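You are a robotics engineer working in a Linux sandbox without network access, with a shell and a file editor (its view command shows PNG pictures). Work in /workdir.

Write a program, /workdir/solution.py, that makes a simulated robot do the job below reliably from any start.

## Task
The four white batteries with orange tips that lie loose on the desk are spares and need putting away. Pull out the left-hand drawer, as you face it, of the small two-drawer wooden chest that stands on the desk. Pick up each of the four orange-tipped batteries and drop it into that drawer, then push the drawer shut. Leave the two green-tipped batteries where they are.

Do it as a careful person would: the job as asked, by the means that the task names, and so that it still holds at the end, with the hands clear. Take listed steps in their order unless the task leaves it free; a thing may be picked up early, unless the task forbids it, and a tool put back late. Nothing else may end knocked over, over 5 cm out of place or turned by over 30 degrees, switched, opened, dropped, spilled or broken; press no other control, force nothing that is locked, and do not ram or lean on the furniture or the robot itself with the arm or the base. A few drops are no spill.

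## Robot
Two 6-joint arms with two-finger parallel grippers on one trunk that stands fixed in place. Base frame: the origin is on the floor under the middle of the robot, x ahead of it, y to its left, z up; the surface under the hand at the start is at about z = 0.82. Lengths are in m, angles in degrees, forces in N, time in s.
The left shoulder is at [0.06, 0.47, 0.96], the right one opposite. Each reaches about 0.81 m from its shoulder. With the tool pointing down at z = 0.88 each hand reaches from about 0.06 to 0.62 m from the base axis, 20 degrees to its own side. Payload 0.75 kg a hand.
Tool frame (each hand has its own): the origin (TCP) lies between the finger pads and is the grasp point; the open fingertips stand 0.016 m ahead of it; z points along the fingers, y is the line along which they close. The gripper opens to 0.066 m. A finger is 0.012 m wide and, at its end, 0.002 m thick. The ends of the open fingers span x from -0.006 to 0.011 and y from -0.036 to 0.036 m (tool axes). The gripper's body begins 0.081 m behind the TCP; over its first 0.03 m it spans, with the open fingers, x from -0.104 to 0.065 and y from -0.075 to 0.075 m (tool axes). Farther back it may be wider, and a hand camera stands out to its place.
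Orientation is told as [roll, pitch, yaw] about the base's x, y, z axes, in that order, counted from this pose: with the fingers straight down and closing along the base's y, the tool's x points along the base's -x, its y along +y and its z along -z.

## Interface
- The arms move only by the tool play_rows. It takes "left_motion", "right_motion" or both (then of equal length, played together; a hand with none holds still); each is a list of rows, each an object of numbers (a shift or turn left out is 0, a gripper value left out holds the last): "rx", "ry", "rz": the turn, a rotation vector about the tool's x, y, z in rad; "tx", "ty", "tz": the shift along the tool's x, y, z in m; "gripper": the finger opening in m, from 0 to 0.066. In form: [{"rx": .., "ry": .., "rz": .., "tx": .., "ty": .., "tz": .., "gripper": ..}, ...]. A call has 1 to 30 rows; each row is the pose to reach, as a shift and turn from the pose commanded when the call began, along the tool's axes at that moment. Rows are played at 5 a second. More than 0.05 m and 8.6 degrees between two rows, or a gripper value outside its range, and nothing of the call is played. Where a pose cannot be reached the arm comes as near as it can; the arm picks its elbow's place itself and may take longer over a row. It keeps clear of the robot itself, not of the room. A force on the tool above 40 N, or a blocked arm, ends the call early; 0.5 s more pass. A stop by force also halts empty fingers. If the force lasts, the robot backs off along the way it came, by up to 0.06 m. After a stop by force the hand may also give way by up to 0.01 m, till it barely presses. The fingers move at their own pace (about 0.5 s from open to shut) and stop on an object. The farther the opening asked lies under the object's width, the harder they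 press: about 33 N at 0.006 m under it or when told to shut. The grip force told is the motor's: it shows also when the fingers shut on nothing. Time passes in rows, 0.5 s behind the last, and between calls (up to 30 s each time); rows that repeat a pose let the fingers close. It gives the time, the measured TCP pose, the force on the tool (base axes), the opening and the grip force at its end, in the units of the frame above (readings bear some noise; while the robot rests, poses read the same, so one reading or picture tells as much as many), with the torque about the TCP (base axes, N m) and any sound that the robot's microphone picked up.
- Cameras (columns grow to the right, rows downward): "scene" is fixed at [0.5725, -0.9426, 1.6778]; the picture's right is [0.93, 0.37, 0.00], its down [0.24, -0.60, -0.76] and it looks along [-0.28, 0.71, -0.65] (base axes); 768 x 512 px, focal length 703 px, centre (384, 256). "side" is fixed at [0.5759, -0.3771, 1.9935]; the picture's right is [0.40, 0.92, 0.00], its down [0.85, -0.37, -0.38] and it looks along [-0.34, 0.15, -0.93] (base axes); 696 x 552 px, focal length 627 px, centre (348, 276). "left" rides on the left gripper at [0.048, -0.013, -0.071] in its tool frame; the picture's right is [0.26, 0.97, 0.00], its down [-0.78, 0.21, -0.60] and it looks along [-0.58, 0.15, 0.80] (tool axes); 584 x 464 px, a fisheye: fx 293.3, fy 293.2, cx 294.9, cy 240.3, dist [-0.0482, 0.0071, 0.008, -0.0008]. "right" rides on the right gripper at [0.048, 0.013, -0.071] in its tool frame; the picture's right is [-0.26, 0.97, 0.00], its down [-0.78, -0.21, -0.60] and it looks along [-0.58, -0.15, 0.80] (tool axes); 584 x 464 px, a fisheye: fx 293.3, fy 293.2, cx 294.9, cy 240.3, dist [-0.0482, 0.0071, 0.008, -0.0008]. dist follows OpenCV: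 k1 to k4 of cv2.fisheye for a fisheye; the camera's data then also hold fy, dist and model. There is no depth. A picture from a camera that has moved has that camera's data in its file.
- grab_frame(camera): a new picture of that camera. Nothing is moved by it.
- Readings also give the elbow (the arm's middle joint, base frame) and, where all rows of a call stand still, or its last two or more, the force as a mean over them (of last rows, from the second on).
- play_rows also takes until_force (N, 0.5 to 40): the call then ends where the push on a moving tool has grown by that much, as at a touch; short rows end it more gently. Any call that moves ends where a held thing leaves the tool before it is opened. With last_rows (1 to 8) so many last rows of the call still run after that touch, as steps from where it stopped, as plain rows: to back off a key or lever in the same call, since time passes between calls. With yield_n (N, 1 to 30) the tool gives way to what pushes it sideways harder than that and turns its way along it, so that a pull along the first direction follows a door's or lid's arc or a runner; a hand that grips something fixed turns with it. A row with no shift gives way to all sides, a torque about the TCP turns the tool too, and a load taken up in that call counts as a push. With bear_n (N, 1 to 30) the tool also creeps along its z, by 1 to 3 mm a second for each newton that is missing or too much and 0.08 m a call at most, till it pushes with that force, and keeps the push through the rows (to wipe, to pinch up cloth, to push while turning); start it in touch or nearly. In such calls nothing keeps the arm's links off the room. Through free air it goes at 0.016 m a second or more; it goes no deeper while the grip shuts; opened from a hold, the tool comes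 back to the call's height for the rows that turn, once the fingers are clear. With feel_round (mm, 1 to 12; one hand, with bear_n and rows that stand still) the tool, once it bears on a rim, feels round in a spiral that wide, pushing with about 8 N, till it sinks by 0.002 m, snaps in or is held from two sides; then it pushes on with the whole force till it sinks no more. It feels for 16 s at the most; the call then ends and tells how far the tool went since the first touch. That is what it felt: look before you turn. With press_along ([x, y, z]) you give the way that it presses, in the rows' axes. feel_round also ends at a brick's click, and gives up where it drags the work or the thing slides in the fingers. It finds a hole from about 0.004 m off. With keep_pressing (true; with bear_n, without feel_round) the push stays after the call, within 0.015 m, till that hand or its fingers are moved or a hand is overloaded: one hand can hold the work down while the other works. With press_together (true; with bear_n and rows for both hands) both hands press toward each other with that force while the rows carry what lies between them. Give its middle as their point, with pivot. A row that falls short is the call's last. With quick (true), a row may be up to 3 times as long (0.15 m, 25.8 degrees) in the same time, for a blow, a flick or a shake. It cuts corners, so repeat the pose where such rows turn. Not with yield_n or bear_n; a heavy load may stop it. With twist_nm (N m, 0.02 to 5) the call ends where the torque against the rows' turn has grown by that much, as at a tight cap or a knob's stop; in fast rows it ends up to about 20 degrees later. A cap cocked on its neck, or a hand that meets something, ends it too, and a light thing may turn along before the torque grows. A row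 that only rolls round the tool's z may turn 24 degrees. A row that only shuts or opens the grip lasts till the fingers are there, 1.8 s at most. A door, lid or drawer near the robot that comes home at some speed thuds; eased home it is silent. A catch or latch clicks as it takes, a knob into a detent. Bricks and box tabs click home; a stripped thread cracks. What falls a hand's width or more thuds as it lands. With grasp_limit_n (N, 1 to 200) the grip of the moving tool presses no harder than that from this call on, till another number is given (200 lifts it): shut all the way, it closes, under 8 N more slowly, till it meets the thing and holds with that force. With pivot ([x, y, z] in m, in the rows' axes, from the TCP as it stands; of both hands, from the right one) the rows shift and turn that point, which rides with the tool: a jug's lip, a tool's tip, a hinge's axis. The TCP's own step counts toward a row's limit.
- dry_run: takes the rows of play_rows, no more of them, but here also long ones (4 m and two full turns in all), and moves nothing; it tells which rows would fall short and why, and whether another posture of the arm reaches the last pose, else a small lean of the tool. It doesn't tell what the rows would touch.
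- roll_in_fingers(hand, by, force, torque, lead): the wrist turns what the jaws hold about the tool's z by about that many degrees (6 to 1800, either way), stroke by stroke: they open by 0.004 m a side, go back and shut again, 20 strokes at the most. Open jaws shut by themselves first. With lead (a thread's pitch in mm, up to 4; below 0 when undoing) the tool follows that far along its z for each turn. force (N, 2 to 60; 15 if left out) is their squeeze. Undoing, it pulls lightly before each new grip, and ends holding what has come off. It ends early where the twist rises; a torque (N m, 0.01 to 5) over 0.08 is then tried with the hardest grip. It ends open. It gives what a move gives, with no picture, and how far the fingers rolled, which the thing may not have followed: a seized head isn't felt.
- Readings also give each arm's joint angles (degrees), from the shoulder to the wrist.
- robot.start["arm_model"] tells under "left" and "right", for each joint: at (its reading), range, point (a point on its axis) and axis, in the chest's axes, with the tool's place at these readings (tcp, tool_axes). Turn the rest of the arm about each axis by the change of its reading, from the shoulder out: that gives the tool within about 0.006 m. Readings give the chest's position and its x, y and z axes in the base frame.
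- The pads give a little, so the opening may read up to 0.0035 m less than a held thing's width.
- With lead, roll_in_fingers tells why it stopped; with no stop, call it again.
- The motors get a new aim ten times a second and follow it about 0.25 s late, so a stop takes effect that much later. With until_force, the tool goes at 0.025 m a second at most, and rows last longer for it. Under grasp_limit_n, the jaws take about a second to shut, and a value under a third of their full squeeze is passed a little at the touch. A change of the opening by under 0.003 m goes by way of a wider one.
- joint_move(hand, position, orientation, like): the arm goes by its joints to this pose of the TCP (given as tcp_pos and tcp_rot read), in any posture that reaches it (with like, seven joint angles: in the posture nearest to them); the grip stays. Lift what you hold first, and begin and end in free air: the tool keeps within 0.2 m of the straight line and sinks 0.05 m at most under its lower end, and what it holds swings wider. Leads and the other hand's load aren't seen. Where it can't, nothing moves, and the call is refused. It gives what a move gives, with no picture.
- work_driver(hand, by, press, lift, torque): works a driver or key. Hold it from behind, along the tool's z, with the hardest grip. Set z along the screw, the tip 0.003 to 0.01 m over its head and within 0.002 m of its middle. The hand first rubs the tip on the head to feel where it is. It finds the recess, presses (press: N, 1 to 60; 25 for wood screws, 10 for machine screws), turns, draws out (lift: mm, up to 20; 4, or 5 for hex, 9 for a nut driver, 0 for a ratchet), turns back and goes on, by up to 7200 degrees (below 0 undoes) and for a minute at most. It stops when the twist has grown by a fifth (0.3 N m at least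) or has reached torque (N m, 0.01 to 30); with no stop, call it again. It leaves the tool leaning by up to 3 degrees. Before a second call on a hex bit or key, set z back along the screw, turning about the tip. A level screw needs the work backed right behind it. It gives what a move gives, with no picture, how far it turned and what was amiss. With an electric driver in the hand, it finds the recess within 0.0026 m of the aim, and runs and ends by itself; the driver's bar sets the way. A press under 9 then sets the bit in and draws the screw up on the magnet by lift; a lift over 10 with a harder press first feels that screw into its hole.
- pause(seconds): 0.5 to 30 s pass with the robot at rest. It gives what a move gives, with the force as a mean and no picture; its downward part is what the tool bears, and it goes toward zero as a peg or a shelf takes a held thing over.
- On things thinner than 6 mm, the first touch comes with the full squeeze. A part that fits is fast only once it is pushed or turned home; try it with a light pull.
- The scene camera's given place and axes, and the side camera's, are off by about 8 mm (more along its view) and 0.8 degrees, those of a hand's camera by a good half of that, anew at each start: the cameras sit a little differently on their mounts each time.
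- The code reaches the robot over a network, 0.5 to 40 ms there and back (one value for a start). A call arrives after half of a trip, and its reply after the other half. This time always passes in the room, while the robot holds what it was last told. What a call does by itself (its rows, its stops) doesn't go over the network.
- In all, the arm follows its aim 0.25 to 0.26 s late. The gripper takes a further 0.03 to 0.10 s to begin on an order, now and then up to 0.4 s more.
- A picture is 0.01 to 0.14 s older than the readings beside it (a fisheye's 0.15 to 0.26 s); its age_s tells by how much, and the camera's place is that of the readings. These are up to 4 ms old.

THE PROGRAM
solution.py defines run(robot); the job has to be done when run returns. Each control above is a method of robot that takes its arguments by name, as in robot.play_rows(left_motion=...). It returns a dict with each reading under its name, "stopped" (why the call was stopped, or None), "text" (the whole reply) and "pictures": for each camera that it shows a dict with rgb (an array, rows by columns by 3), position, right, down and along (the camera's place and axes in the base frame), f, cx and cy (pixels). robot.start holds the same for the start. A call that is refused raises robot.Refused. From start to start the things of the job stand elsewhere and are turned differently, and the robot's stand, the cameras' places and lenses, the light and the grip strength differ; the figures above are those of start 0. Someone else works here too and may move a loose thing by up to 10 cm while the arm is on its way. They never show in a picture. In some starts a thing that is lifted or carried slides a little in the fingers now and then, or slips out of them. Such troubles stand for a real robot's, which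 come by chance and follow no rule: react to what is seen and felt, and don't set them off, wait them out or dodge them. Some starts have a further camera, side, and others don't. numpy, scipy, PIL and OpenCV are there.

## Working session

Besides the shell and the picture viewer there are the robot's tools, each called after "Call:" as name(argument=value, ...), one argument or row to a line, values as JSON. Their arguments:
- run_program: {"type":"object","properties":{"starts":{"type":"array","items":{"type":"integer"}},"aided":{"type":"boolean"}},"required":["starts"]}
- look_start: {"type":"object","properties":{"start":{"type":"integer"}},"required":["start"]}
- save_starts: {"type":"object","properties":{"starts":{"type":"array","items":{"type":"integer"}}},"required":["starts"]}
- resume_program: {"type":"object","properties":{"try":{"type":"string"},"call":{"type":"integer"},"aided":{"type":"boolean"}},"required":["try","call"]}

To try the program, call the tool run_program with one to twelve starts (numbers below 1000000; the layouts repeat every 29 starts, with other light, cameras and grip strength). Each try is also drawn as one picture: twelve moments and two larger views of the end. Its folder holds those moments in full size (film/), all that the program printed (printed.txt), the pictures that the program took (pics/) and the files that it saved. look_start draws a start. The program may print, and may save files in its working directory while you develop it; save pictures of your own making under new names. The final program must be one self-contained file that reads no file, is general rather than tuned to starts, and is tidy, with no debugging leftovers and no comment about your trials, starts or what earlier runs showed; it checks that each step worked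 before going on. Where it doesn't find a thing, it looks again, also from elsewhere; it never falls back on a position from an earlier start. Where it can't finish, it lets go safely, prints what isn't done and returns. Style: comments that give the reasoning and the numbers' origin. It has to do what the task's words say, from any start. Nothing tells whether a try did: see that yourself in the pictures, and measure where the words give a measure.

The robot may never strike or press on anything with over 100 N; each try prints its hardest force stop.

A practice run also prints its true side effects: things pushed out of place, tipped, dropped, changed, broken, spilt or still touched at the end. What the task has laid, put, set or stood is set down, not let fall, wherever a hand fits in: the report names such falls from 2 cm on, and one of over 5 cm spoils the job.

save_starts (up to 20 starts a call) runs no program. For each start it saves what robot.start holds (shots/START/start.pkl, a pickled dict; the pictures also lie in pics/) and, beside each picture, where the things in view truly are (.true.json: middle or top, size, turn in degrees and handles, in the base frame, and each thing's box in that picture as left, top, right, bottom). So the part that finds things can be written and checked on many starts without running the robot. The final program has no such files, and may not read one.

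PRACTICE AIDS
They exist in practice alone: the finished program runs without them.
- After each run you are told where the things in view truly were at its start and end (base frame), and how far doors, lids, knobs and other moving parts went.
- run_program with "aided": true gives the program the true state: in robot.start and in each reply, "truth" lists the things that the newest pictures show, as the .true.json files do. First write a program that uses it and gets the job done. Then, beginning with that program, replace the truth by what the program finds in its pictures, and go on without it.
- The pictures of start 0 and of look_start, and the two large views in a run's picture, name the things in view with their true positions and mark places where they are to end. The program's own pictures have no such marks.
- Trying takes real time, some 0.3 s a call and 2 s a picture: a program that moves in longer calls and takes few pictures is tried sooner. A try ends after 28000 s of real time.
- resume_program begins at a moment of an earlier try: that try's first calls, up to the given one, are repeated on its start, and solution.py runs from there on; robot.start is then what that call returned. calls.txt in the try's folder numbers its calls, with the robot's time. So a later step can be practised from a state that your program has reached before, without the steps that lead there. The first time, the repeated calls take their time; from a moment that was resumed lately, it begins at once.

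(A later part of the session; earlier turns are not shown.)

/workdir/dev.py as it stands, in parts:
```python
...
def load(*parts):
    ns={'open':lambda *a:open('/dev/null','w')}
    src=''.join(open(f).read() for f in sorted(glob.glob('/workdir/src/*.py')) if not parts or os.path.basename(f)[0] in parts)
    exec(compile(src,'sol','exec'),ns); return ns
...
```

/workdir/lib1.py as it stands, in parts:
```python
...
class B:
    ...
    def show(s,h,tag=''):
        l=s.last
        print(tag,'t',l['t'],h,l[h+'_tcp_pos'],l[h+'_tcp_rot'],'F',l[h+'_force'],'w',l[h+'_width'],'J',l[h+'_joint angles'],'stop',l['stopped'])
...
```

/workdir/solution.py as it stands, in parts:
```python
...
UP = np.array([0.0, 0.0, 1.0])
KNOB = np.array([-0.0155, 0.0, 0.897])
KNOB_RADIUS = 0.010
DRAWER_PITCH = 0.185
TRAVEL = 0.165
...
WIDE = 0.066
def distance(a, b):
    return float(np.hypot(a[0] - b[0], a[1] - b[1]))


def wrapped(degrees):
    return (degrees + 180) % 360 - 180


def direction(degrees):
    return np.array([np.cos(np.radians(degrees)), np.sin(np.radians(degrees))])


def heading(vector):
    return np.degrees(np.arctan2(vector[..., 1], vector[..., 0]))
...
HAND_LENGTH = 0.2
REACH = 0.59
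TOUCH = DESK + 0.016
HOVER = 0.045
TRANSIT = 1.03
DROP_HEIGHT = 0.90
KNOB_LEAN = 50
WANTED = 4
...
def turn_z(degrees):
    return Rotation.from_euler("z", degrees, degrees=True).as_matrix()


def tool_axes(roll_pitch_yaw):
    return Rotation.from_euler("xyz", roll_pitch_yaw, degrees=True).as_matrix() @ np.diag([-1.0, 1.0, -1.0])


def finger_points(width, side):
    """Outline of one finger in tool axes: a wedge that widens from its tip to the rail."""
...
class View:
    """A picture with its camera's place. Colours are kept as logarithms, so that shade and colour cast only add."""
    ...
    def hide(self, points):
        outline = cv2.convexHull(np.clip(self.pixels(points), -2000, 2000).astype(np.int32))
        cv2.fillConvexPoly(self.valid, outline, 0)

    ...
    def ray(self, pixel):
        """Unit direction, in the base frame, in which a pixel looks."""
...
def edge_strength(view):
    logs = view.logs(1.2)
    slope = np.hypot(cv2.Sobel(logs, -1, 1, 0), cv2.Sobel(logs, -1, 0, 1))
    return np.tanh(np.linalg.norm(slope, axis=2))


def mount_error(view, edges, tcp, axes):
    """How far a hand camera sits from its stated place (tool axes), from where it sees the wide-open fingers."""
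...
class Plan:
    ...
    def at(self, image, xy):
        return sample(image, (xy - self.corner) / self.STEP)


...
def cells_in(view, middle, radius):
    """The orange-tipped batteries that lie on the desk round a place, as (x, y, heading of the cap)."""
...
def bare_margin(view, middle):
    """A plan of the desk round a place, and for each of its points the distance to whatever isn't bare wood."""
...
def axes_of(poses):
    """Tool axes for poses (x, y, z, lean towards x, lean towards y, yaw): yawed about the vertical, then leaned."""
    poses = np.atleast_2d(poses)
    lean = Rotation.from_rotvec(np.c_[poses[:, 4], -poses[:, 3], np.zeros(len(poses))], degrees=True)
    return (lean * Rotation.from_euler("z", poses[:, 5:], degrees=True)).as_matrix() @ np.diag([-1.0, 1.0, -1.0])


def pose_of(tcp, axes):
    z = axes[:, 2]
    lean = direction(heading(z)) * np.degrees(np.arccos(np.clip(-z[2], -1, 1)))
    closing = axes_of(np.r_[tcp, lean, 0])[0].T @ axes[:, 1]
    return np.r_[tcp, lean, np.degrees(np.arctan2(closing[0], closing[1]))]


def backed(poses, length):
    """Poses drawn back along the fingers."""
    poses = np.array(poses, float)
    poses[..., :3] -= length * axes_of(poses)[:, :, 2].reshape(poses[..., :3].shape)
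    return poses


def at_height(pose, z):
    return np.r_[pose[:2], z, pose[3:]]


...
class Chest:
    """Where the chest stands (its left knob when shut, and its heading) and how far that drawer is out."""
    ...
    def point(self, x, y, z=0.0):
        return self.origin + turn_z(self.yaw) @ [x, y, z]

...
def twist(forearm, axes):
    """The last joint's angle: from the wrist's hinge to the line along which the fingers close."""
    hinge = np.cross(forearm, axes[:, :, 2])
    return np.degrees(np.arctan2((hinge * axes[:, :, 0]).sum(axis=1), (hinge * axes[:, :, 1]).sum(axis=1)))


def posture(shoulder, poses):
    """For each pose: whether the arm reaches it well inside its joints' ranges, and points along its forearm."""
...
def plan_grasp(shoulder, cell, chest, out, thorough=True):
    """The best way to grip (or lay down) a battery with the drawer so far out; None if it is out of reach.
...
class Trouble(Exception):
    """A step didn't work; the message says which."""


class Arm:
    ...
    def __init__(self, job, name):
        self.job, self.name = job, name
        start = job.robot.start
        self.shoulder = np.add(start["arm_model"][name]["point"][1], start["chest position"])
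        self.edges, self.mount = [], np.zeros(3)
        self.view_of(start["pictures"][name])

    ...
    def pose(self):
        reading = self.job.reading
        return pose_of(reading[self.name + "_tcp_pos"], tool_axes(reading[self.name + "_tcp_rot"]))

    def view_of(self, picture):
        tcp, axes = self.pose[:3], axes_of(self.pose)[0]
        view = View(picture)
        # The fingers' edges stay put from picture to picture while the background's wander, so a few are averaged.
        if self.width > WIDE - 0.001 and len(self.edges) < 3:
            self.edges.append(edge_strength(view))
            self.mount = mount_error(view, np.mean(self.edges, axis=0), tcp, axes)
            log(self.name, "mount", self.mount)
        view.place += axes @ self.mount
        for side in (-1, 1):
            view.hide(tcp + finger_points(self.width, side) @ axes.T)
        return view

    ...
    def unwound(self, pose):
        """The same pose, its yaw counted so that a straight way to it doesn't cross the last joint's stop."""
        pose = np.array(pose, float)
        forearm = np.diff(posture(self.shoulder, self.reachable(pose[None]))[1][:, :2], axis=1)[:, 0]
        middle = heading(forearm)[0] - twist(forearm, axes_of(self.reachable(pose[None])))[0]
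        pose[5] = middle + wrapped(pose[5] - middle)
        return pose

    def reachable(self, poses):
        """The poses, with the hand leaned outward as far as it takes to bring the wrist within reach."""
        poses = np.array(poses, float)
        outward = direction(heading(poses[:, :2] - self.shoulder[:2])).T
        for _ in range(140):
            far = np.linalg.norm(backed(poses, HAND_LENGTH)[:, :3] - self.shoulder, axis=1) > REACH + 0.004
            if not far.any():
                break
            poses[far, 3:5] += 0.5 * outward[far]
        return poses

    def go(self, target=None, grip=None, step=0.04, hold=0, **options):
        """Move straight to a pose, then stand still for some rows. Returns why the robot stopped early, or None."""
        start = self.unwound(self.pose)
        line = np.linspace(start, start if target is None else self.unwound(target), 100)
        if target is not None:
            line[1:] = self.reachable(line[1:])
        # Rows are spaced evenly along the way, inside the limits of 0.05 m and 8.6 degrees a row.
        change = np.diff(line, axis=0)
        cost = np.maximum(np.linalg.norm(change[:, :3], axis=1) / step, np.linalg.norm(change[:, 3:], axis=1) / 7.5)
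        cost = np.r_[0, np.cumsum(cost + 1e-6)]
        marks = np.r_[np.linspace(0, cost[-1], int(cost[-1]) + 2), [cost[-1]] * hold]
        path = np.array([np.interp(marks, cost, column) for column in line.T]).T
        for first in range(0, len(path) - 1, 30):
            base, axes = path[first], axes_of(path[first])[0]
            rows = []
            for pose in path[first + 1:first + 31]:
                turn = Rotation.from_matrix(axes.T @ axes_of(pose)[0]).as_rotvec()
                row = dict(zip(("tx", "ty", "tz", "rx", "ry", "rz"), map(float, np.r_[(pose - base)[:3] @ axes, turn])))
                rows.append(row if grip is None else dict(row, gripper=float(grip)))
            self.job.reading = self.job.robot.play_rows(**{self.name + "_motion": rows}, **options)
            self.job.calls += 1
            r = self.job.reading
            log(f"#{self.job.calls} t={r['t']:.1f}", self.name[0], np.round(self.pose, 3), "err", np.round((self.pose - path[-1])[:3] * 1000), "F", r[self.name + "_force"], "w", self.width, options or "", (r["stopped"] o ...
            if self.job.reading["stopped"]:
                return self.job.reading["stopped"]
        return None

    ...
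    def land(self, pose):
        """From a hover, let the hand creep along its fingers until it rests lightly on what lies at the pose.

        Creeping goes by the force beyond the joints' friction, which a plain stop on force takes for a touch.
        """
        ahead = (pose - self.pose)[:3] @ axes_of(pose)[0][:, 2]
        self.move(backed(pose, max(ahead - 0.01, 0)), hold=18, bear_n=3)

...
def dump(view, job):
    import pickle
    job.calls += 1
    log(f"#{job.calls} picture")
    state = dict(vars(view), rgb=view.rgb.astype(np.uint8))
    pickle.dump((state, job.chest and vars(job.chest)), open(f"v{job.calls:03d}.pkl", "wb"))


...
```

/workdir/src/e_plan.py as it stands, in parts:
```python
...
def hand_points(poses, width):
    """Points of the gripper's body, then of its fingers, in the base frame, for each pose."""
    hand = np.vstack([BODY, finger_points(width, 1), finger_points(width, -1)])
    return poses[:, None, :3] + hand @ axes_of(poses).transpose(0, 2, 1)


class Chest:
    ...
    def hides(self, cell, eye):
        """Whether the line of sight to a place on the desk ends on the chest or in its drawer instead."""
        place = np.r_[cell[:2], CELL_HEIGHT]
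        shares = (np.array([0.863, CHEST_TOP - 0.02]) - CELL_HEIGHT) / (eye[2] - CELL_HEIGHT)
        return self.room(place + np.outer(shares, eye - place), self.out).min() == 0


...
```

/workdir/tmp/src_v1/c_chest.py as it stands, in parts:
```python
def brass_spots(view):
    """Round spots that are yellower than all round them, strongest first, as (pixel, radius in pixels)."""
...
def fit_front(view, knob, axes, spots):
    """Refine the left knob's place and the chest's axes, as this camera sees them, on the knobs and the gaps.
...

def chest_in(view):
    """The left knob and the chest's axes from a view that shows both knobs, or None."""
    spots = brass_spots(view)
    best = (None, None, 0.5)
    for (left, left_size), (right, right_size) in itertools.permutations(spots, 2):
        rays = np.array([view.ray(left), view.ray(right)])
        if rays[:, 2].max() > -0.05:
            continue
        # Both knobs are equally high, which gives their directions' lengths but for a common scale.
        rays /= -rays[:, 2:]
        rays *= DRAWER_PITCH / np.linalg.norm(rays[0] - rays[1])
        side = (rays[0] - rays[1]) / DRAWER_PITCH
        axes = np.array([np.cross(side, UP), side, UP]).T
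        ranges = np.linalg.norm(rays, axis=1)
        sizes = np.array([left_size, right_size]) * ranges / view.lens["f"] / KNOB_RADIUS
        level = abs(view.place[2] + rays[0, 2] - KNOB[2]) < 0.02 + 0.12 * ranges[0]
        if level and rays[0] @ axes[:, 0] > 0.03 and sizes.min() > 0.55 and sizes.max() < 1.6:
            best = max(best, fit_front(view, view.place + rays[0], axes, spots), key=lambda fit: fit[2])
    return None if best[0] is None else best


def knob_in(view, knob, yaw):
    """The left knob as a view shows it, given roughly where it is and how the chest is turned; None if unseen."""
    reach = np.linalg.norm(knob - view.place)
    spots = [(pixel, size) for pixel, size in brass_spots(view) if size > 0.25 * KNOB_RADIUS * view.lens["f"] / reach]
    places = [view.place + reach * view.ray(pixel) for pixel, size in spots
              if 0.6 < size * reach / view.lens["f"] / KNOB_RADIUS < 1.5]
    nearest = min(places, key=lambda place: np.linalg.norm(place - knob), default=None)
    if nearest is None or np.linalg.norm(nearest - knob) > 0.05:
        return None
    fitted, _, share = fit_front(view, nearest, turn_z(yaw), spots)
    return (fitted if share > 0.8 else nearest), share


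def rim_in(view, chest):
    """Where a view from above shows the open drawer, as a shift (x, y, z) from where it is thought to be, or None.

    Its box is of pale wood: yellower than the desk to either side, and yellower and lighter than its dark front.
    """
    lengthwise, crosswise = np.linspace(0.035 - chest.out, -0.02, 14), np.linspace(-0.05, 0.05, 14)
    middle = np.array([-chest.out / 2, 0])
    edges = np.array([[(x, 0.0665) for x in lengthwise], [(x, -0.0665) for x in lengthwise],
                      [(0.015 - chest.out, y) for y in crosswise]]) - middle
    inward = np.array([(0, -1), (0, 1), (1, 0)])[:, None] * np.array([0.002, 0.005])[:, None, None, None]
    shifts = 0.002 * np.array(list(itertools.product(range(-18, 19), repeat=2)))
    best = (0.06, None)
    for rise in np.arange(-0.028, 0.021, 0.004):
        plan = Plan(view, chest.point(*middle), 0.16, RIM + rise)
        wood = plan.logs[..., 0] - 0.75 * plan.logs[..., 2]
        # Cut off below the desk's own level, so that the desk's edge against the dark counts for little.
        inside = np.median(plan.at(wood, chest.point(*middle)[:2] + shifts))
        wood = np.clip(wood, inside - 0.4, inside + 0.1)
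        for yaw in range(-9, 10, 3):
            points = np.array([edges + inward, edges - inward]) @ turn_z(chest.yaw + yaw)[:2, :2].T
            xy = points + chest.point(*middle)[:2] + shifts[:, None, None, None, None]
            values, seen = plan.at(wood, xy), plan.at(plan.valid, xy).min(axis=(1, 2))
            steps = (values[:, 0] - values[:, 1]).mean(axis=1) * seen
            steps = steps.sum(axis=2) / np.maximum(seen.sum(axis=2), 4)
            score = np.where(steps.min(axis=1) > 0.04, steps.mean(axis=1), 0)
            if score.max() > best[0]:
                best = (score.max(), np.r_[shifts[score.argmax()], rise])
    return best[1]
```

```bash
cd /workdir && cat > src/f_arm.py <<'EOF'


class Trouble(Exception):
    """A step didn't work; the message says which."""


class Arm:
    """One arm: its readings, its moves and its camera."""

    def __init__(self, job, name):
        self.job, self.name = job, name
        start = job.robot.start
        self.shoulder = np.add(start["arm_model"][name]["point"][1], start["chest position"])
        self.edges, self.mount = [], np.zeros(3)
        self.view_of(start["pictures"][name])

    @property
    def width(self):
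        return self.job.reading[self.name + "_width"]

    @property
    def pose(self):
        reading = self.job.reading
        return pose_of(reading[self.name + "_tcp_pos"], tool_axes(reading[self.name + "_tcp_rot"]))

    def holds_cell(self):
        """A 14 mm battery reads up to 3.5 mm less between the soft pads, and more while it sits askew."""
        return 0.009 < self.width < 0.021

    def offset(self, pose):
        """The way from the grasp point to a pose, in tool axes."""
        return (pose - self.pose)[:3] @ axes_of(pose)[0]

    def view_of(self, picture):
        tcp, axes = self.pose[:3], axes_of(self.pose)[0]
        view = View(picture)
        # The fingers' edges stay put from picture to picture while the background's wander, so a few are averaged.
        if self.width > WIDE - 0.001 and len(self.edges) < 3:
            self.edges.append(edge_strength(view))
            self.mount = mount_error(view, np.mean(self.edges, axis=0), tcp, axes)
        view.place += axes @ self.mount
        for side in (-1, 1):
            view.hide(tcp + finger_points(self.width, side) @ axes.T)
        return view

    def look(self):
        return self.view_of(self.job.robot.grab_frame(camera=self.name)["pictures"][self.name])

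    def reachable(self, poses):
        """The poses, with the hand leaned outward as far as it takes to bring the wrist within reach."""
        poses = np.array(poses, float)
        outward = direction(heading(poses[:, :2] - self.shoulder[:2])).T
        for _ in range(140):
            far = np.linalg.norm(backed(poses, HAND_LENGTH)[:, :3] - self.shoulder, axis=1) > REACH + 0.008
            if not far.any():
                break
            poses[far, 3:5] += 0.5 * outward[far]
        return poses

    def unwound(self, pose):
        """The same pose, its yaw counted so that a straight way to it doesn't cross the last joint's stop."""
        reached = self.reachable([pose])
        forearm = np.diff(posture(self.shoulder, reached)[1][:, :2], axis=1)[:, 0]
        middle = heading(forearm)[0] - twist(forearm, axes_of(reached))[0]
        return np.r_[pose[:5], middle + wrapped(pose[5] - middle)]

    def way_to(self, target):
        way = np.linspace(self.unwound(self.pose), self.unwound(target), 60)
        return np.vstack([way[:1], self.reachable(way[1:])])

    def go(self, target=None, grip=None, step=0.04, hold=0, **options):
        """Move straight to a pose, then stand still for some rows. Returns why the robot stopped early, or None.

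        The rows are reckoned from the measured pose, so each move also makes up for what the last one fell short.
        """
        way = np.array([self.pose] * 2) if target is None else self.way_to(target)
        # Rows are spaced evenly along the way, inside the limits of 0.05 m and 8.6 degrees a row.
        change = np.diff(way, axis=0)
        cost = np.maximum(np.linalg.norm(change[:, :3], axis=1) / step, np.linalg.norm(change[:, 3:], axis=1) / 7.5)
        cost = np.r_[0, np.cumsum(cost + 1e-6)]
        marks = np.r_[np.linspace(0, cost[-1], int(cost[-1]) + 2), [cost[-1]] * hold]
        path = np.array([np.interp(marks, cost, column) for column in way.T]).T
        for first in range(0, len(path) - 1, 30):
            base, axes = path[first], axes_of(path[first])[0]
            rows = []
            for pose in path[first + 1:first + 31]:
                shift, turn = (pose - base)[:3] @ axes, Rotation.from_matrix(axes.T @ axes_of(pose)[0]).as_rotvec()
                row = dict(zip(("tx", "ty", "tz", "rx", "ry", "rz"), np.r_[shift, turn].tolist()))
                rows.append(row if grip is None else dict(row, gripper=float(grip)))
            self.job.reading = self.job.robot.play_rows(**{self.name + "_motion": rows}, **options)
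            if self.job.reading["stopped"]:
                return self.job.reading["stopped"]
        return None

    def move(self, target=None, **options):
        """A move that nothing should stop."""
        stopped = self.go(target, **options)
        if stopped:
            raise Trouble(f"the {self.name} hand was stopped ({stopped})")

    def travel(self, target, grip=None):
        """To a pose: straight where there is ample room, else up to where the hand clears the chest, and down."""
        chest = self.job.chest
        room = chest.room(hand_points(self.way_to(target), grip or self.width), chest.out) if chest else np.ones(1)
        if room.min() < AMPLE:
            if self.pose[2] < TRANSIT - 0.02:
                self.move(at_height(self.pose, TRANSIT))
            if target[2] < TRANSIT - 0.02:
                self.move(at_height(target, TRANSIT), grip=grip)
                if room[-1].min() < AMPLE:
                    # By feel. The first 3 cm turn the joints' friction round, which would pass for a touch.
                    self.move(at_height(target, TRANSIT - 0.03))
                    self.move(target, until_force=22)
        self.move(target, grip=grip, hold=1)

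    def park(self):
        """High up in front of its own shoulder, out of the other arm's way and out of the cameras' view."""
        rest = np.array([0.28, self.shoulder[1], 1.12, 0, 0, 0])
        if np.linalg.norm((rest - self.pose)[:3]) > 0.05:
            self.travel(rest, grip=WIDE)

    def land(self, pose):
        """From a hover, let the hand creep along its fingers until it rests lightly on what lies at the pose.

        Creeping goes by the force beyond the joints' friction, which a plain stop on force would take for a touch.
        At 7 N it makes about 1 cm a second, so a second in which the hand gets nowhere means that it has landed.
        """
        self.move(backed(pose, 0.025), step=0.005, hold=12, bear_n=7)
        for _ in range(4):
            before = self.pose
            self.move(hold=4, bear_n=7)
            if self.offset(before)[2] > -0.002:
                return
        raise Trouble(f"the {self.name} hand found nothing to rest on")

    def set_fingers(self, opening):
        self.move(grip=opening, hold=2)

    def back_off(self):
        """Along the fingers, by a hover's distance and the 1.5 cm that the joints' play takes from a reversal."""
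        self.move(backed(self.pose, HOVER + 0.015), step=0.02)
EOF
cat > src/g_job.py <<'EOF'


def same_cell(a, b):
    """Two cameras may place one battery some centimetres apart, but they agree on which way its cap points."""
    return distance(a, b) < 0.07 and abs(wrapped(a[2] - b[2])) < 25


def opening_for(cell, neighbours):
    """Wide enough to forgive 18 mm of error, but so that a finger comes down halfway to the next battery."""
    opening = 0.05
    for other in neighbours:
        points = other[:2] + np.outer(np.linspace(-0.025, 0.025, 11), direction(other[2])) - cell[:2]
        beside = abs(points @ direction(cell[2])) < 0.022
        opening = min([opening, *abs(points[beside] @ direction(cell[2] + 90))])
    return max(opening, 0.03)


# A battery in the fingers: the arm, how the hand was tilted along it, and a place where it can be laid down.
Load = collections.namedtuple("Load", "arm tilt spot")


class Job:
    def __init__(self, robot):
        self.robot, self.reading = robot, robot.start
        self.left, self.right = Arm(self, "left"), Arm(self, "right")
        self.chest = None
        self.shut_touch = None  # the right hand's pose with its fingertips on the shut drawer
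        self.drop_pose = None  # where it lets batteries go; known only while the drawer stands open
        self.cells = []  # the batteries known to lie on the desk
        self.misses = []  # the poses of grasps that came to nothing
        self.load = None
        self.stored = 0

    def use(self, arm):
        """Clear the way for an arm."""
        (self.left if arm is self.right else self.right).park()
        return arm

    # The chest and its drawer

    def find_chest(self):
        """Look ahead from just above the chest's height, at places along the desk, until both knobs show."""
        for arm, y in ((self.right, -0.25), (self.right, -0.1), (self.right, -0.42), (self.left, 0.1), (self.left, 0.3)):
            for x, z, lean in ((0.28, 1.03, 52), (0.24, 1.08, 42)):
                self.use(arm).travel(np.array([x, y, z, lean, 0, 0]), grip=WIDE)
                found = chest_in(arm.look())
                if found:
                    self.chest = Chest(*found)
                    return
        raise Trouble("the chest was not found")

    def knob_pose(self, knob):
        return np.r_[knob, KNOB_LEAN * direction(self.chest.yaw), self.chest.yaw]

    def face_knob(self):
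        """Line the open right hand up with the knob, by sight. Returns the pose in which it has the knob."""
        arm, chest = self.use(self.right), self.chest
        # A drawer may have stayed farther in than the hand took it to be, but not farther out.
        places = [chest.point(KNOB[0] - out, 0, KNOB[2]) for out in np.linspace(chest.out, 0, 5)]
        for back, aside in ((0.10, 0), (0.13, 0.04), (0.13, -0.04)):
            arm.travel(backed(self.knob_pose(places[0] + chest.point(0, aside) - chest.origin), back), grip=WIDE)
            knob = knob_in(arm.look(), places, chest.yaw)
            if knob is not None:
                break
        for _ in range(5):
            if knob is None:
                raise Trouble("the drawer's knob does not show")
            miss = arm.offset(backed(self.knob_pose(knob), HOVER))
            if all(abs(miss) < (0.008, 0.005, 0.02)):
                break
            arm.move(backed(self.knob_pose(knob), HOVER), step=0.02, hold=1)
            knob = knob_in(arm.look(), [knob], chest.yaw)
        else:
            raise Trouble("the hand did not line up with the knob")
        return self.knob_pose(knob)

    def open_drawer(self):
        arm = self.right
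        arm.land(self.face_knob())
        self.shut_touch = arm.pose
        arm.set_fingers(0)
        if not 0.015 < arm.width < 0.025:
            raise Trouble("the fingers missed the knob")
        gripped, yaw = arm.pose, self.chest.yaw
        # The hand gives way sideways, so that the runners decide the exact direction. It trails its command by
        # about 1 cm, so this brings the drawer to just short of its stop.
        arm.go(gripped - (TRAVEL + 0.004) * np.r_[direction(yaw), 0, 0, 0, 0], step=0.01, yield_n=4)
        way = (gripped - arm.pose)[:2]
        out = float(np.linalg.norm(way))
        # Touch tells where the chest stands better than sight did, and a long pull tells how it is turned.
        self.chest = Chest(gripped, heading(way) if out > 0.1 else yaw, out)
        if arm.width < 0.012 or out < TRAVEL - 0.025:
            raise Trouble("the drawer did not come all the way out")
        arm.set_fingers(WIDE)
        arm.back_off()
        self.find_drop_pose()

    def find_drop_pose(self):
        """Centre the empty hand over the open drawer by sight, in the posture in which it will come with a battery.

        It is turned half round, so that the gripper's long bracket points away from the chest.
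        """
        arm, chest = self.right, self.chest
        middle = np.r_[chest.point(0.073 - chest.out, 0), 0, 0, chest.yaw + 180]
        shifts = []
        for height in (TRANSIT, 1.015, 0.99):
            (arm.move if shifts else arm.travel)(at_height(middle, height), grip=WIDE)
            shift = rim_in(arm.look(), chest)
            if shift is not None:
                shifts.append(shift)
        if len(shifts) < 2:
            raise Trouble("the open drawer does not show from above")
        # The height comes from the rim's apparent size, which is good for a centimetre at the most.
        shift = np.clip(np.median(shifts, axis=0), (-1, -1, -0.01), (1, 1, 0.01))
        self.drop_pose = at_height(middle, DROP_HEIGHT) + np.r_[shift, 0, 0, 0]

    def shut_drawer(self):
        """Push with the open fingertips, to either side of the knob, until they stop where they first met it."""
        arm, chest = self.right, self.chest
        self.drop_pose = None
        arm.move(backed(self.face_knob(), 0.004), step=0.01)
        ahead = np.r_[direction(chest.yaw), 0, 0, 0, 0]

        def still_out():
            return (self.shut_touch - arm.pose) @ ahead

        arm.go(arm.pose + max(still_out() - 0.03, 0) * ahead, step=0.01)
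        # The last 3 cm go at 1 cm a second, to ease it home. 18 N is more than friction and runners need.
        for force in (18, 25):
            met = arm.go(arm.pose + (still_out() + 0.025) * ahead, step=0.002, until_force=force)
            chest.out = 0.0 if met and still_out() < 0.006 else max(still_out(), 0.006)
            if chest.out == 0:
                arm.back_off()
                return
        raise Trouble("the drawer did not shut")

    # Finding the batteries

    def cells_on_desk(self, view, middle, radius):
        return [cell for cell in cells_in(view, middle, radius) if not self.chest.hides(cell, view.place)]

    def views_of_desk(self, search):
        """The fixed cameras; in a search also the hands, from more and more places round the chest."""
        self.left.park()
        self.right.park()
        for camera in ("side", "scene"):
            if camera in self.robot.start["pictures"]:
                yield View(self.robot.grab_frame(camera=camera)["pictures"][camera])
        lookouts = ((self.left, -0.16, 0.30, 0, -15), (self.left, -0.05, 0.25, 15, -15),
                    (self.left, -0.13, 0.20, 0, -100), (self.left, -0.14, 0.60, 0, -15),
                    (self.right, -0.17, 0.10, 0, 15), (self.right, -0.17, -0.20, 0, 15),
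                    (self.right, -0.13, -0.45, 0, 15))
        for arm, x, y, lean, yaw in lookouts if search else ():
            self.use(arm).travel(np.r_[self.chest.point(x, y, 1.12), lean, 0, self.chest.yaw + yaw], grip=WIDE)
            yield arm.look()

    def survey(self):
        """List the batteries on the desk afresh, from as many views as it takes to find those still missing."""
        missing = WANTED - self.stored
        for view in self.views_of_desk(search=missing > 0):
            known = list(self.cells)
            for cell in self.cells_on_desk(view, np.array([0.4, 0.0]), 0.8):
                twins = [other for other in known if same_cell(cell, other)]
                if twins:
                    twin = min(twins, key=lambda other: distance(cell, other))
                    known = [other for other in known if other is not twin]
                elif sum(distance(cell, miss) < 0.05 for miss in self.misses) < 4 and self.best_grasp(cell, 0):
                    self.cells.append(cell)
            if 0 < missing <= len(self.cells):
                break

    def sight(self, arm, cell, within):
        """Look for a known battery with a hand's camera. Returns it as now seen, or None, and its neighbours."""
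        seen = self.cells_on_desk(arm.look(), cell, within + 0.1)
        # Alike in place and heading is best, but a battery that has been moved may have been turned as well.
        seen.sort(key=lambda other: distance(cell, other) + 0.04 * (not same_cell(cell, other)))
        return (seen[0], seen[1:]) if seen and distance(cell, seen[0]) < within else (None, seen)

    # Handling the batteries

    def grasp_for(self, arm, cell, out):
        return plan_grasp(arm.shoulder, cell, self.chest, out, shunned=self.misses)

    def best_grasp(self, cell, out):
        """The arm for a battery and its grasp, or None. A fair grasp with the right hand saves passing it on."""
        grasps = [(arm, self.grasp_for(arm, cell, out)) for arm in (self.right, self.left)]
        return max(((arm, grasp) for arm, grasp in grasps if grasp and grasp.room > 0.015), default=None,
                   key=lambda choice: choice[1].merit + 12 * (choice[0] is self.right and out > 0))

    def cramped(self, cell):
        """Whether a battery should be moved, with the drawer shut, before it can be taken with the drawer open.

        Once the drawer stands open, a poorer grasp is put up with before it is shut again for this.
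        """
        shut, opened = self.best_grasp(cell, 0), self.best_grasp(cell, TRAVEL)
        fair = 33 if self.drop_pose is None else 20
        return not opened or bool(shut) and opened[1].merit < min(fair, shut[1].merit - 5)

    def free_spot(self, arm):
        """A bare place beside the drawer where this arm can lay a battery and the right hand can take it."""
        chest = self.chest
        self.use(arm).travel(np.r_[chest.point(-0.21, 0.22, 1.06), 0, 0, chest.yaw], grip=WIDE)
        plan, margin = bare_margin(arm.look(), chest.point(-0.19, 0.22))
        spots = []
        for x, y in itertools.product(np.arange(-0.28, -0.09, 0.015), np.arange(0.14, 0.42, 0.02)):
            place = chest.point(x, y)[:2]
            # 4 cm from anything else, the desk's edge included, is half a battery and the error of laying it.
            free = plan.at(margin, place[None])[0]
            if free < 0.04 or any(distance(place, cell) < 0.06 for cell in self.cells):
                continue
            # Lying in line with the right arm, the battery lets that hand tilt out for it.
            spot = np.r_[place, heading(place - self.right.shoulder[:2])]
            lay = plan_grasp(arm.shoulder, spot, chest, chest.out, thorough=False)
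            # While the drawer is shut, a place from which the left hand can pass it on later is second best.
            takers = ((self.right, 0), (self.left, 20)) if chest.out == 0 else ((self.right, 0),)
            takes = [(plan_grasp(taker.shoulder, spot, chest, TRAVEL, thorough=False), cost) for taker, cost in takers]
            later = [take.merit - cost for take, cost in takes if take and take.room > 0.03]
            if lay and lay.room > 0.03 and later:
                spots.append((min(lay.merit, max(later)) + 500 * min(free, 0.07), spot))
        if not spots:
            raise Trouble("there is no free place on the desk to pass a battery on")
        return max(spots, key=lambda item: item[0])[1]

    def approach(self, arm, cell, grasp):
        """Look at a battery from high up, along the fingers as they will grip it, and if need be from two sides.

        It may have been moved by 10 cm since it was last seen, and the cameras disagree by 3 cm more.
        """
        lookout = backed(grasp.pose, (TRANSIT - TOUCH) / -axes_of(grasp.pose)[0][2, 2])
        for turn in (0, 70, -70):
            self.use(arm).travel(lookout + [0, 0, 0, 0, 0, turn], grip=WIDE)
            seen, neighbours = self.sight(arm, cell, 0.13)
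            if seen is not None:
                return seen, neighbours
        raise Trouble("a battery was not where it had been seen")

    def pick(self, arm, cell, planned, spot=None):
        """Pick a battery up, unless a closer look shows that this calls for a new plan."""
        self.cells = [other for other in self.cells if other is not cell]
        try:
            cell, neighbours = self.approach(arm, cell, planned)
            grasp = self.grasp_for(arm, cell, self.chest.out)
            if grasp is None or grasp.room < 0.015 or grasp.merit < planned.merit - 15:
                self.cells.append(cell)
                return
            planned, pose = grasp, grasp.pose.copy()
            arm.travel(backed(pose, HOVER), grip=opening_for(cell, neighbours))
            for _ in range(4):
                cell, _ = self.sight(arm, cell, 0.04)
                if cell is None:
                    raise Trouble("a battery was gone when the hand came close")
                pose[:2] = cell[:2] + grasp.slide * direction(cell[2])
                pose[5] += (cell[2] + grasp.skew - pose[5] + 90) % 180 - 90
                if all(abs(arm.offset(pose)[:2]) < (0.008, 0.005)):
                    break
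                arm.move(backed(pose, HOVER), step=0.01, hold=1)
            arm.land(pose)
            arm.set_fingers(0)
            if not arm.holds_cell():
                raise Trouble("the fingers missed a battery")
        except Trouble:
            self.misses.append(planned.pose)
            raise
        self.load = Load(arm, grasp.tilt, cell if spot is None else spot)
        arm.back_off()

    def check_load(self):
        if not self.load.arm.holds_cell():
            raise Trouble("a battery slipped out of the fingers")

    def lay_down(self):
        """Set the battery down on its spot, with the hand tilted as it was at the grip so that it lies level."""
        arm, tilt, spot = self.load
        lay = plan_grasp(arm.shoulder, spot, self.chest, self.chest.out, thorough=False, best_tilt=tilt)
        if lay is None:
            raise Trouble("there is no way to lay the battery down")
        self.check_load()
        arm.travel(backed(lay.pose, HOVER + 0.015))
        self.check_load()
        arm.land(lay.pose)
        self.check_load()
        arm.set_fingers(0.03)
        self.load = None
        arm.back_off()
        # Which end the cap is at doesn't matter to the grip; the next look finds that out again.
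        self.cells.append(spot)

    def drop_in(self):
        """Let the battery go inside the drawer, where it can neither miss nor bounce out."""
        arm, drop = self.right, self.drop_pose
        self.check_load()
        arm.move(at_height(arm.pose, TRANSIT))
        arm.move(np.r_[drop[:2], TRANSIT, 0, 0, arm.pose[5]])
        arm.move(at_height(drop, TRANSIT))
        arm.move(at_height(drop, 0.99))
        self.check_load()
        arm.go(drop, until_force=20)
        self.check_load()
        if arm.pose[2] > drop[2] + 0.03:
            self.drop_pose = None
            raise Trouble("the hand did not get down into the drawer")
        # The fingers widen towards the rail; at this opening they still pass the walls by 2 cm.
        arm.set_fingers(0.026)
        self.load = None
        self.stored += 1
        arm.move(at_height(arm.pose, TRANSIT), step=0.03)

    # The job as a whole

    def handle_next(self):
        """With batteries known to lie on the desk: take one, or bring the drawer to where one can be taken."""
        cramped = [cell for cell in self.cells if self.cramped(cell)]
        if self.drop_pose is not None and len(cramped) < len(self.cells):
            cells = [cell for cell in self.cells if not any(cell is other for other in cramped)]
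        elif self.chest.out > 0:
            return self.shut_drawer()
        elif cramped:
            cells = cramped
        else:
            return self.open_drawer()
        # The right hand goes first, which clears the place where the left one lays things.
        choices = [(cell, *choice) for cell in cells if (choice := self.best_grasp(cell, self.chest.out))]
        if not choices:
            raise Trouble("a battery lies where neither hand has room to take it")
        cell, arm, grasp = max(choices, key=lambda choice: choice[2].merit + 100 * (choice[1] is self.right))
        direct = arm is self.right and self.drop_pose is not None
        return self.pick(arm, cell, grasp, None if direct else self.free_spot(arm))

    def work(self):
        """Do what is due next, until the drawer is shut and a fresh look over the desk finds no battery."""
        if self.chest is None:
            self.find_chest()
        # An untroubled job takes about 25 such steps.
        for _ in range(60):
            if self.load and self.load.arm is self.right and self.drop_pose is not None:
                self.drop_in()
            elif self.load:
                self.lay_down()
            elif self.cells:
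                self.handle_next()
            else:
                self.survey()
                if not self.cells and self.chest.out == 0:
                    return
                if not self.cells:
                    self.shut_drawer()
        raise Trouble("the work makes no headway")

    def regroup(self):
        """After a trouble, free the hands and raise them. Things may have moved, so they will be sought anew."""
        self.cells = []
        for arm in (self.left, self.right):
            if self.load and self.load.arm is arm:
                arm.go(hold=2)
                if not arm.holds_cell():
                    self.load = None
            if arm.pose[2] < TRANSIT - 0.02:
                if not (self.load and self.load.arm is arm) and arm.width < 0.026:
                    arm.go(grip=0.03, hold=2)
                arm.back_off()
                arm.move(at_height(arm.pose, TRANSIT))

    def tries(self, *steps):
        """Run steps until one goes wrong. Returns whether all went well."""
        try:
            for step in steps:
                step()
            return True
        except (Trouble, self.robot.Refused) as trouble:
            print("Trouble:", trouble)
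            return False

    def run(self):
        if not any(self.tries(self.regroup, self.work) for _ in range(12)):
            self.tries(self.regroup)
            if self.load:
                self.tries(self.lay_down)
            if self.chest and self.chest.out > 0 and not self.load:
                self.tries(self.shut_drawer)
            self.tries(self.regroup, self.left.park, self.right.park)
        if self.stored < WANTED:
            print(f"Not done: only {self.stored} of the {WANTED} batteries are known to be in the drawer.")
        if self.chest and self.chest.out > 0:
            print("Not done: the drawer is not shut.")


def run(robot):
    Job(robot).run()
EOF
python3 - <<'EOF'
p='/workdir/src/c_chest.py'; s=open(p).read()
a=s.index('def chest_in(view):'); b=s.index('def rim_in(')
s=s[:a]+'''def chest_in(view):
    """The left knob and the chest's heading, from a view that shows both knobs; None if no pair of spots fits."""
    spots = brass_spots(view)
    fits = []
    for (left, left_size), (right, right_size) in itertools.permutations(spots, 2):
        rays = np.array([view.ray(left), view.ray(right)])
        if rays[:, 2].max() > -0.05:
            continue
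        # The knobs are equally high and a known way apart, which tells how far off each of them is.
        rays /= -rays[:, 2:]
        rays *= DRAWER_PITCH / np.linalg.norm(rays[0] - rays[1])
        side = (rays[0] - rays[1]) / DRAWER_PITCH
        axes = np.array([np.cross(side, UP), side, UP]).T
        ranges = np.linalg.norm(rays, axis=1)
        sizes = np.array([left_size, right_size]) * ranges / view.lens["f"] / KNOB_RADIUS
        # Their height has to come out right, within the arm's 2 cm and 7 degrees of the camera's tilt.
        level = abs(view.place[2] + rays[0, 2] - KNOB[2]) < 0.02 + 0.12 * ranges[0]
        if level and rays[0] @ axes[:, 0] > 0.03 and sizes.min() > 0.55 and sizes.max() < 1.6:
            fits.append(fit_front(view, view.place + rays[0], axes, spots))
    knob, axes, share = max(fits, key=lambda fit: fit[2], default=(None, None, 0))
    return (knob, heading(axes[:, 0])) if share > 0.75 else None


def knob_in(view, places, yaw):
    """The left knob as a view shows it, within 5 cm of the first of the places that has one; else None."""
    spots = brass_spots(view)
    for expected in places:
        reach = np.linalg.norm(expected - view.place)
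        seen = [view.place + reach * view.ray(pixel) for pixel, size in spots
                if 0.6 < size * reach / view.lens["f"] / KNOB_RADIUS < 1.5]
        knob = min(seen, key=lambda place: np.linalg.norm(place - expected), default=None)
        if knob is not None and np.linalg.norm(knob - expected) < 0.05:
            # The gaps round a shut drawer also tell how far off it is. With an open one they don't fit.
            fitted, _, share = fit_front(view, knob, turn_z(yaw), spots)
            return fitted if share > 0.8 else knob
    return None


'''+s[b:]
open(p,'w').write(s)
EOF
cat > dbg.py <<'EOF'


# ---- debug patch (not part of the final program)
import pickle as _pickle
_LOG = open("log.txt", "w")
_N = [0]
_JOB = []
def _r(i):
    if isinstance(i, (np.ndarray, float, np.floating)): return np.round(i, 3).tolist()
    if isinstance(i, Arm): return i.name
    if isinstance(i, View): return "view"
    if isinstance(i, Chest): return "chest"
    if isinstance(i, (list, tuple)): return [_r(j) for j in i]
    return i
def _log(*items):
    print(*[_r(i) for i in items], file=_LOG, flush=True)
class _Robot:
    def __init__(self, robot):
        self._robot = robot
    def __getattr__(self, name):
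        return getattr(self._robot, name)
    def play_rows(self, **k):
        r = self._robot.play_rows(**k)
        _N[0] += 1
        name = "left" if "left_motion" in k else "right"
        pose = pose_of(r[name + "_tcp_pos"], tool_axes(r[name + "_tcp_rot"]))
        err = np.round((pose - _T[0])[:3] * 1000).astype(int).tolist() if _T[0] is not None else ""
        heard = [l for l in r["text"].split("\n") if "heard" in l]
        _log(f"#{_N[0]} t={r['t']:.1f}", name[0], np.round(pose[:3], 3), np.round(pose[3:]).astype(int).tolist(), "err", err, "F", np.round(r[name + "_force"]).astype(int).tolist(), "w", str(r[name + "_width"]),
             {a: b for a, b in k.items() if "motion" not in a} or "", (r["stopped"] or "")[:130], *heard)
        return r
    def grab_frame(self, **k):
        _N[0] += 1
        _log(f"#{_N[0]} picture", k["camera"])
        return self._robot.grab_frame(**k)
_T = [None]
_go = Arm.go
def _go2(self, target=None, *a, **k):
    _T[0] = self.pose if target is None else target
    return _go(self, target, *a, **k)
Arm.go = _go2
def _dump(view):
    ch = _JOB and _JOB[0].chest
    _pickle.dump((dict(vars(view), rgb=view.rgb.astype(np.uint8)), vars(ch) if ch else None), open(f"v{_N[0]:03d}.pkl", "wb"))
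def _wrap(name, dump=True, show=lambda r: r):
    f = globals()[name]
    def g(*a, **k):
        if dump: _dump(a[0])
        r = f(*a, **k)
        _log("  ", name, "->", show(r))
        return r
    globals()[name] = g
for _n in ("chest_in", "knob_in", "rim_in", "cells_in"): _wrap(_n)
_wrap("bare_margin", show=lambda r: "")
def _method(cls, name, result=False):
    f = getattr(cls, name)
    def g(self, *a, **k):
        if not result: _log(">>", name, *a)
        try:
            r = f(self, *a, **k)
        except Trouble as t:
            if not getattr(t, "told", 0): _log("TROUBLE", t)
            t.told = 1
            raise
        if result: _log("  ", name, "=", r)
        return r
    setattr(cls, name, g)
for _n in ("find_chest", "open_drawer", "shut_drawer", "survey", "pick", "lay_down", "drop_in", "regroup", "handle_next"): _method(Job, _n)
_method(Job, "free_spot", True)
def run(robot):
    job = Job(_Robot(robot))
    _JOB.append(job)
    job.run()
    _log("mounts", job.left.mount, job.right.mount)
    print("stored", job.stored, "t", job.reading["t"], "calls", _N[0])
EOF
cat > mk.sh <<'EOF'
#!/bin/sh
cd /workdir; if [ "$1" = final ]; then cat src/*.py > solution.py; else cat src/*.py dbg.py > solution.py; fi; python3 -m py_compile solution.py && python3 -m pyflakes solution.py 2>/dev/null; wc -l solution.py
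EOF
chmod +x mk.sh; ./mk.sh
```

```text
1125 solution.py
```

Call:
run_program(
  starts=[1,6,25],
)

```text
start 1: the program ran to its end; ended at 444 s after 229 calls; force stops 3, the hardest at 40 N; side effects: none; picture: runs/011_start1/film.png
truly, at the start (base frame, m): battery drawer middle [0.588, -0.123, 0.887], slid to 0.0 (shut 0.0, open 0.165); orange-tipped rechargeable cell middle [0.294, 0.165, 0.827], turned -46.0 degrees; orange-tipped rechargeable cell middle [0.384, 0.311, 0.827], turned 11.0 degrees; orange-tipped rechargeable cell middle [0.269, 0.031, 0.827], turned -146.0 degrees; orange-tipped rechargeable cell middle [0.303, 0.315, 0.827], turned 146.0 degrees; instant print middle [0.525, -0.378, 0.981], turned -86.0 degrees; headphone plug middle [0.5, 0.232, 0.826], turned -90.0 degrees; headphone cord middle [0.546, 0.127, 0.823]; microphone head middle [0.686, -0.586, 1.114], turned to 0.0 degrees (shut 0.0, open 45.0); green-tipped rechargeable cell middle [0.513, 0.318, 0.827], turned -102.0 degrees; green-tipped rechargeable cell middle [0.504, 0.358, 0.827], turned -82.0 degrees; ribbed chrome microphone middle [0.686, -0.586, 1.019], turned -78.0 degrees; test tone button middle [0.645, -0.624, 0.921], slid to -0.0 (shut 0.0, open 0.002); speaker mute button middle [0.645, -0.646, 0.921], slid to -0.0 (shut 0.0, open 0.002); instant print middle [0.615, -0.38, 0.981], turned -92.0 degrees; guitar pick middle [0.579, 0.284, 0.821], turned -60.0 degrees
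truly, at the end (base frame, m): battery drawer middle [0.588, -0.123, 0.887], slid to -0.0 (shut 0.0, open 0.165); orange-tipped rechargeable cell middle [0.555, -0.123, 0.874], turned 95.0 degrees; instant print middle [0.525, -0.378, 0.981], turned -86.0 degrees; orange cassette middle [0.495, 0.46, 0.825], turned -85.0 degrees; instant print middle [0.615, -0.38, 0.981], turned -92.0 degrees; green-tipped rechargeable cell middle [0.504, 0.358, 0.827], turned -82.0 degrees; yellow lead plug middle [0.518, 0.58, 0.826], turned -90.0 degrees; instant print middle [0.618, -0.322, 0.981], turned -88.0 degrees; green-tipped rechargeable cell middle [0.513, 0.318, 0.827], turned -102.0 degrees; red lead plug middle [0.508, 0.66, 0.826], turned -90.0 degrees; microphone head middle [0.686, -0.586, 1.114], turned to 0.0 degrees (shut 0.0, open 45.0); adapter drawer middle [0.588, -0.308, 0.887], slid to 0.0 (shut 0.0, open 0.165); ribbed chrome microphone middle [0.686, -0.586, 1.019], turned -78.0 degrees; metronome start key middle [0.61, 0.421, 0.847], slid to -0.0 (shut 0.0, open 0.002); tempo knob middle [0.614, 0.384, 0.853], turned to 68.0 degrees (shut 0.0, open 270.0); headphone plug middle [0.5, 0.232, 0.826], turned -90.0 degrees
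truly, parts that move: battery drawer slides from 0 (shut) to 165 (open) mm: 0 at the start, 0 to 154.3 on the way, -0 at the end; microphone head turns from 0 (shut) to 45 (open) degrees: 0 at the start, 0 to 0 on the way, 0 at the end; test tone button slides from 0 (shut) to 2 (open) mm: -0 at the start, -0 to -0 on the way, -0 at the end; speaker mute button slides from 0 (shut) to 2 (open) mm: -0 at the start, -0 to -0 on the way, -0 at the end; metronome start key slides from 0 (shut) to 2 (open) mm: -0 at the start, -0 to -0 on the way, -0 at the end; adapter drawer slides from 0 (shut) to 165 (open) mm: 0 at the start, 0 to 0 on the way, 0 at the end; tempo knob turns from 0 (shut) to 270 (open) degrees: 68 at the start, 68 to 68 on the way, 68 at the end
Trouble: the left hand was stopped (stopped in row 1 (left hand): the force on the tool passed its limit at 40 N (the readings are from after the stop); the commanded pose is now the measured one)
Trouble: the left hand was stopped (stopped in row 1 (left hand): the force on the tool passed its limit at 40 N (the readings are from after the stop); the commanded pose is now the measured one)
Trouble: the left hand was stopped (stopped in row 1 (left hand): the force on the tool passed its limit at 40 N (the readings are from after the stop); the commanded pose is now the measured one)
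stored 4 t 443.6 calls 229

start 6: the program ran to its end; ended at 401 s after 214 calls; force stops 6, the hardest at 40 N; side effects: none; picture: runs/011_start6/film.png
truly, at the start (base frame, m): battery drawer middle [0.588, -0.173, 0.887], slid to 0.0 (shut 0.0, open 0.165); orange-tipped rechargeable cell middle [0.258, -0.026, 0.827], turned 76.0 degrees; orange-tipped rechargeable cell middle [0.282, 0.246, 0.827], turned 13.0 degrees; orange-tipped rechargeable cell middle [0.425, -0.015, 0.827], turned 151.0 degrees; orange-tipped rechargeable cell middle [0.221, 0.123, 0.827], turned 99.0 degrees; instant print middle [0.525, -0.428, 0.981], turned -86.0 degrees; headphone plug middle [0.5, 0.182, 0.826], turned -90.0 degrees; headphone cord middle [0.546, 0.077, 0.823]; microfibre cloth middle [0.592, -0.192, 0.984], its own corners [[0.484, -0.09, 0.984], [0.489, -0.295, 0.984], [0.695, -0.29, 0.985], [0.69, -0.086, 0.985]], 100% lying open; microphone head middle [0.686, -0.636, 1.114], turned to 0.0 degrees (shut 0.0, open 45.0); input two button middle [0.645, -0.662, 0.939], slid to -0.0 (shut 0.0, open 0.002); input three button middle [0.645, -0.681, 0.939], slid to -0.0 (shut 0.0, open 0.002); input one button middle [0.645, -0.643, 0.939], slid to -0.0 (shut 0.0, open 0.002)
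truly, at the end (base frame, m): battery drawer middle [0.588, -0.173, 0.887], slid to -0.0 (shut 0.0, open 0.165); orange-tipped rechargeable cell middle [0.557, -0.18, 0.872], turned -155.0 degrees; instant print middle [0.525, -0.428, 0.981], turned -86.0 degrees; instant print middle [0.615, -0.43, 0.981], turned -92.0 degrees; orange cassette middle [0.495, 0.41, 0.825], turned -85.0 degrees; instant print middle [0.618, -0.372, 0.981], turned -88.0 degrees; yellow lead plug middle [0.518, 0.53, 0.826], turned -90.0 degrees; red lead plug middle [0.508, 0.61, 0.826], turned -90.0 degrees; adapter drawer middle [0.588, -0.358, 0.887], slid to 0.0 (shut 0.0, open 0.165); green-tipped rechargeable cell middle [0.504, 0.308, 0.827], turned -82.0 degrees; tape record key middle [0.513, 0.729, 0.868], slid to -0.0 (shut 0.0, open 0.002); green-tipped rechargeable cell middle [0.513, 0.268, 0.827], turned -102.0 degrees; microfibre cloth middle [0.592, -0.192, 0.984], its own corners [[0.484, -0.09, 0.984], [0.489, -0.295, 0.984], [0.695, -0.29, 0.985], [0.69, -0.086, 0.985]], 100% lying open; microphone head middle [0.686, -0.636, 1.114], turned to 0.0 degrees (shut 0.0, open 45.0); input one button middle [0.645, -0.643, 0.939], slid to -0.0 (shut 0.0, open 0.002); metronome start key middle [0.61, 0.371, 0.847], slid to -0.0 (shut 0.0, open 0.002)
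truly, parts that move: battery drawer slides from 0 (shut) to 165 (open) mm: 0 at the start, 0 to 156.9 on the way, -0 at the end; microphone head turns from 0 (shut) to 45 (open) degrees: 0 at the start, 0 to 0 on the way, 0 at the end; input two button slides from 0 (shut) to 2 (open) mm: -0 at the start, -0 to -0 on the way, -0 at the end; input three button slides from 0 (shut) to 2 (open) mm: -0 at the start, -0 to -0 on the way, -0 at the end; input one button slides from 0 (shut) to 2 (open) mm: -0 at the start, -0 to -0 on the way, -0 at the end; metronome start key slides from 0 (shut) to 2 (open) mm: -0 at the start, -0 to -0 on the way, -0 at the end; tempo knob turns from 0 (shut) to 270 (open) degrees: 68 at the start, 68 to 68 on the way, 68 at the end; adapter drawer slides from 0 (shut) to 165 (open) mm: 0 at the start, 0 to 0 on the way, 0 at the end
Trouble: the right hand was stopped (stopped in row 1 (right hand): the force on the tool passed its limit at 40 N (the readings are from after the stop); the commanded pose is now the measured one)
Trouble: the right hand was stopped (stopped in row 1 (right hand): the force on the tool passed its limit at 40 N (the readings are from after the stop); the commanded pose is now the measured one)
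Trouble: the right hand was stopped (stopped in row 1 (right hand): the force on the tool passed its limit at 40 N (the readings are from after the stop); the commanded pose is now the measured one)
Trouble: the right hand was stopped (stopped in row 1 (right hand): the force on the tool passed its limit at 40 N (the readings are from after the stop); the commanded pose is now the measured one)
Trouble: the left hand was stopped (stopped in row 1 (left hand): the force on the tool passed its limit at 40 N (the readings are from after the stop); the commanded pose is now the measured one)
Trouble: the left hand was stopped (stopped in row 1 (left hand): the force on the tool passed its limit at 40 N (the readings are from after the stop); the commanded pose is now the measured one)
stored 4 t 400.4 calls 214

start 25: the program ran to its end; ended at 438 s after 223 calls; force stops 4, the hardest at 40 N; side effects: none; picture: runs/011_start25/film.png
truly, at the start (base frame, m): battery drawer middle [0.638, -0.123, 0.887], slid to 0.0 (shut 0.0, open 0.165); orange-tipped rechargeable cell middle [0.476, 0.008, 0.827], turned 72.0 degrees; orange-tipped rechargeable cell middle [0.35, 0.195, 0.827], turned 12.0 degrees; orange-tipped rechargeable cell middle [0.413, 0.01, 0.827], turned 138.0 degrees; orange-tipped rechargeable cell middle [0.289, 0.334, 0.827], turned -135.0 degrees; instant print middle [0.575, -0.378, 0.981], turned -86.0 degrees; headphone plug middle [0.55, 0.232, 0.826], turned -90.0 degrees
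truly, at the end (base frame, m): battery drawer middle [0.638, -0.123, 0.887], slid to -0.0 (shut 0.0, open 0.165); orange-tipped rechargeable cell middle [0.599, -0.135, 0.863], turned -91.0 degrees; instant print middle [0.575, -0.378, 0.981], turned -86.0 degrees; orange cassette middle [0.545, 0.46, 0.825], turned -85.0 degrees; green-tipped rechargeable cell middle [0.554, 0.358, 0.827], turned -82.0 degrees; instant print middle [0.665, -0.38, 0.981], turned -92.0 degrees; yellow lead plug middle [0.568, 0.58, 0.826], turned -90.0 degrees; green-tipped rechargeable cell middle [0.563, 0.318, 0.827], turned -102.0 degrees; instant print middle [0.668, -0.322, 0.981], turned -88.0 degrees
truly, parts that move: battery drawer slides from 0 (shut) to 165 (open) mm: 0 at the start, 0 to 160.9 on the way, -0 at the end; adapter drawer slides from 0 (shut) to 165 (open) mm: 0 at the start, 0 to 0 on the way, 0 at the end; tempo knob turns from 0 (shut) to 270 (open) degrees: 68 at the start, 68 to 68 on the way, 68 at the end; metronome start key slides from 0 (shut) to 2 (open) mm: -0 at the start, -0 to -0 on the way, -0 at the end
Trouble: the right hand was stopped (stopped in row 1 (right hand): the force on the tool passed its limit at 40 N (the readings are from after the stop); the commanded pose is now the measured one)
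Trouble: the right hand was stopped (stopped in row 1 (right hand): the force on the tool passed its limit at 40 N (the readings are from after the stop); the commanded pose is now the measured one)
Trouble: the right hand was stopped (stopped in row 1 (right hand): the force on the tool passed its limit at 40 N (the readings are from after the stop); the commanded pose is now the measured one)
Trouble: the left hand was stopped (stopped in row 1 (left hand): the force on the tool passed its limit at 40 N (the readings are from after the stop); the commanded pose is now the measured one)
stored 4 t 437.6 calls 223
```

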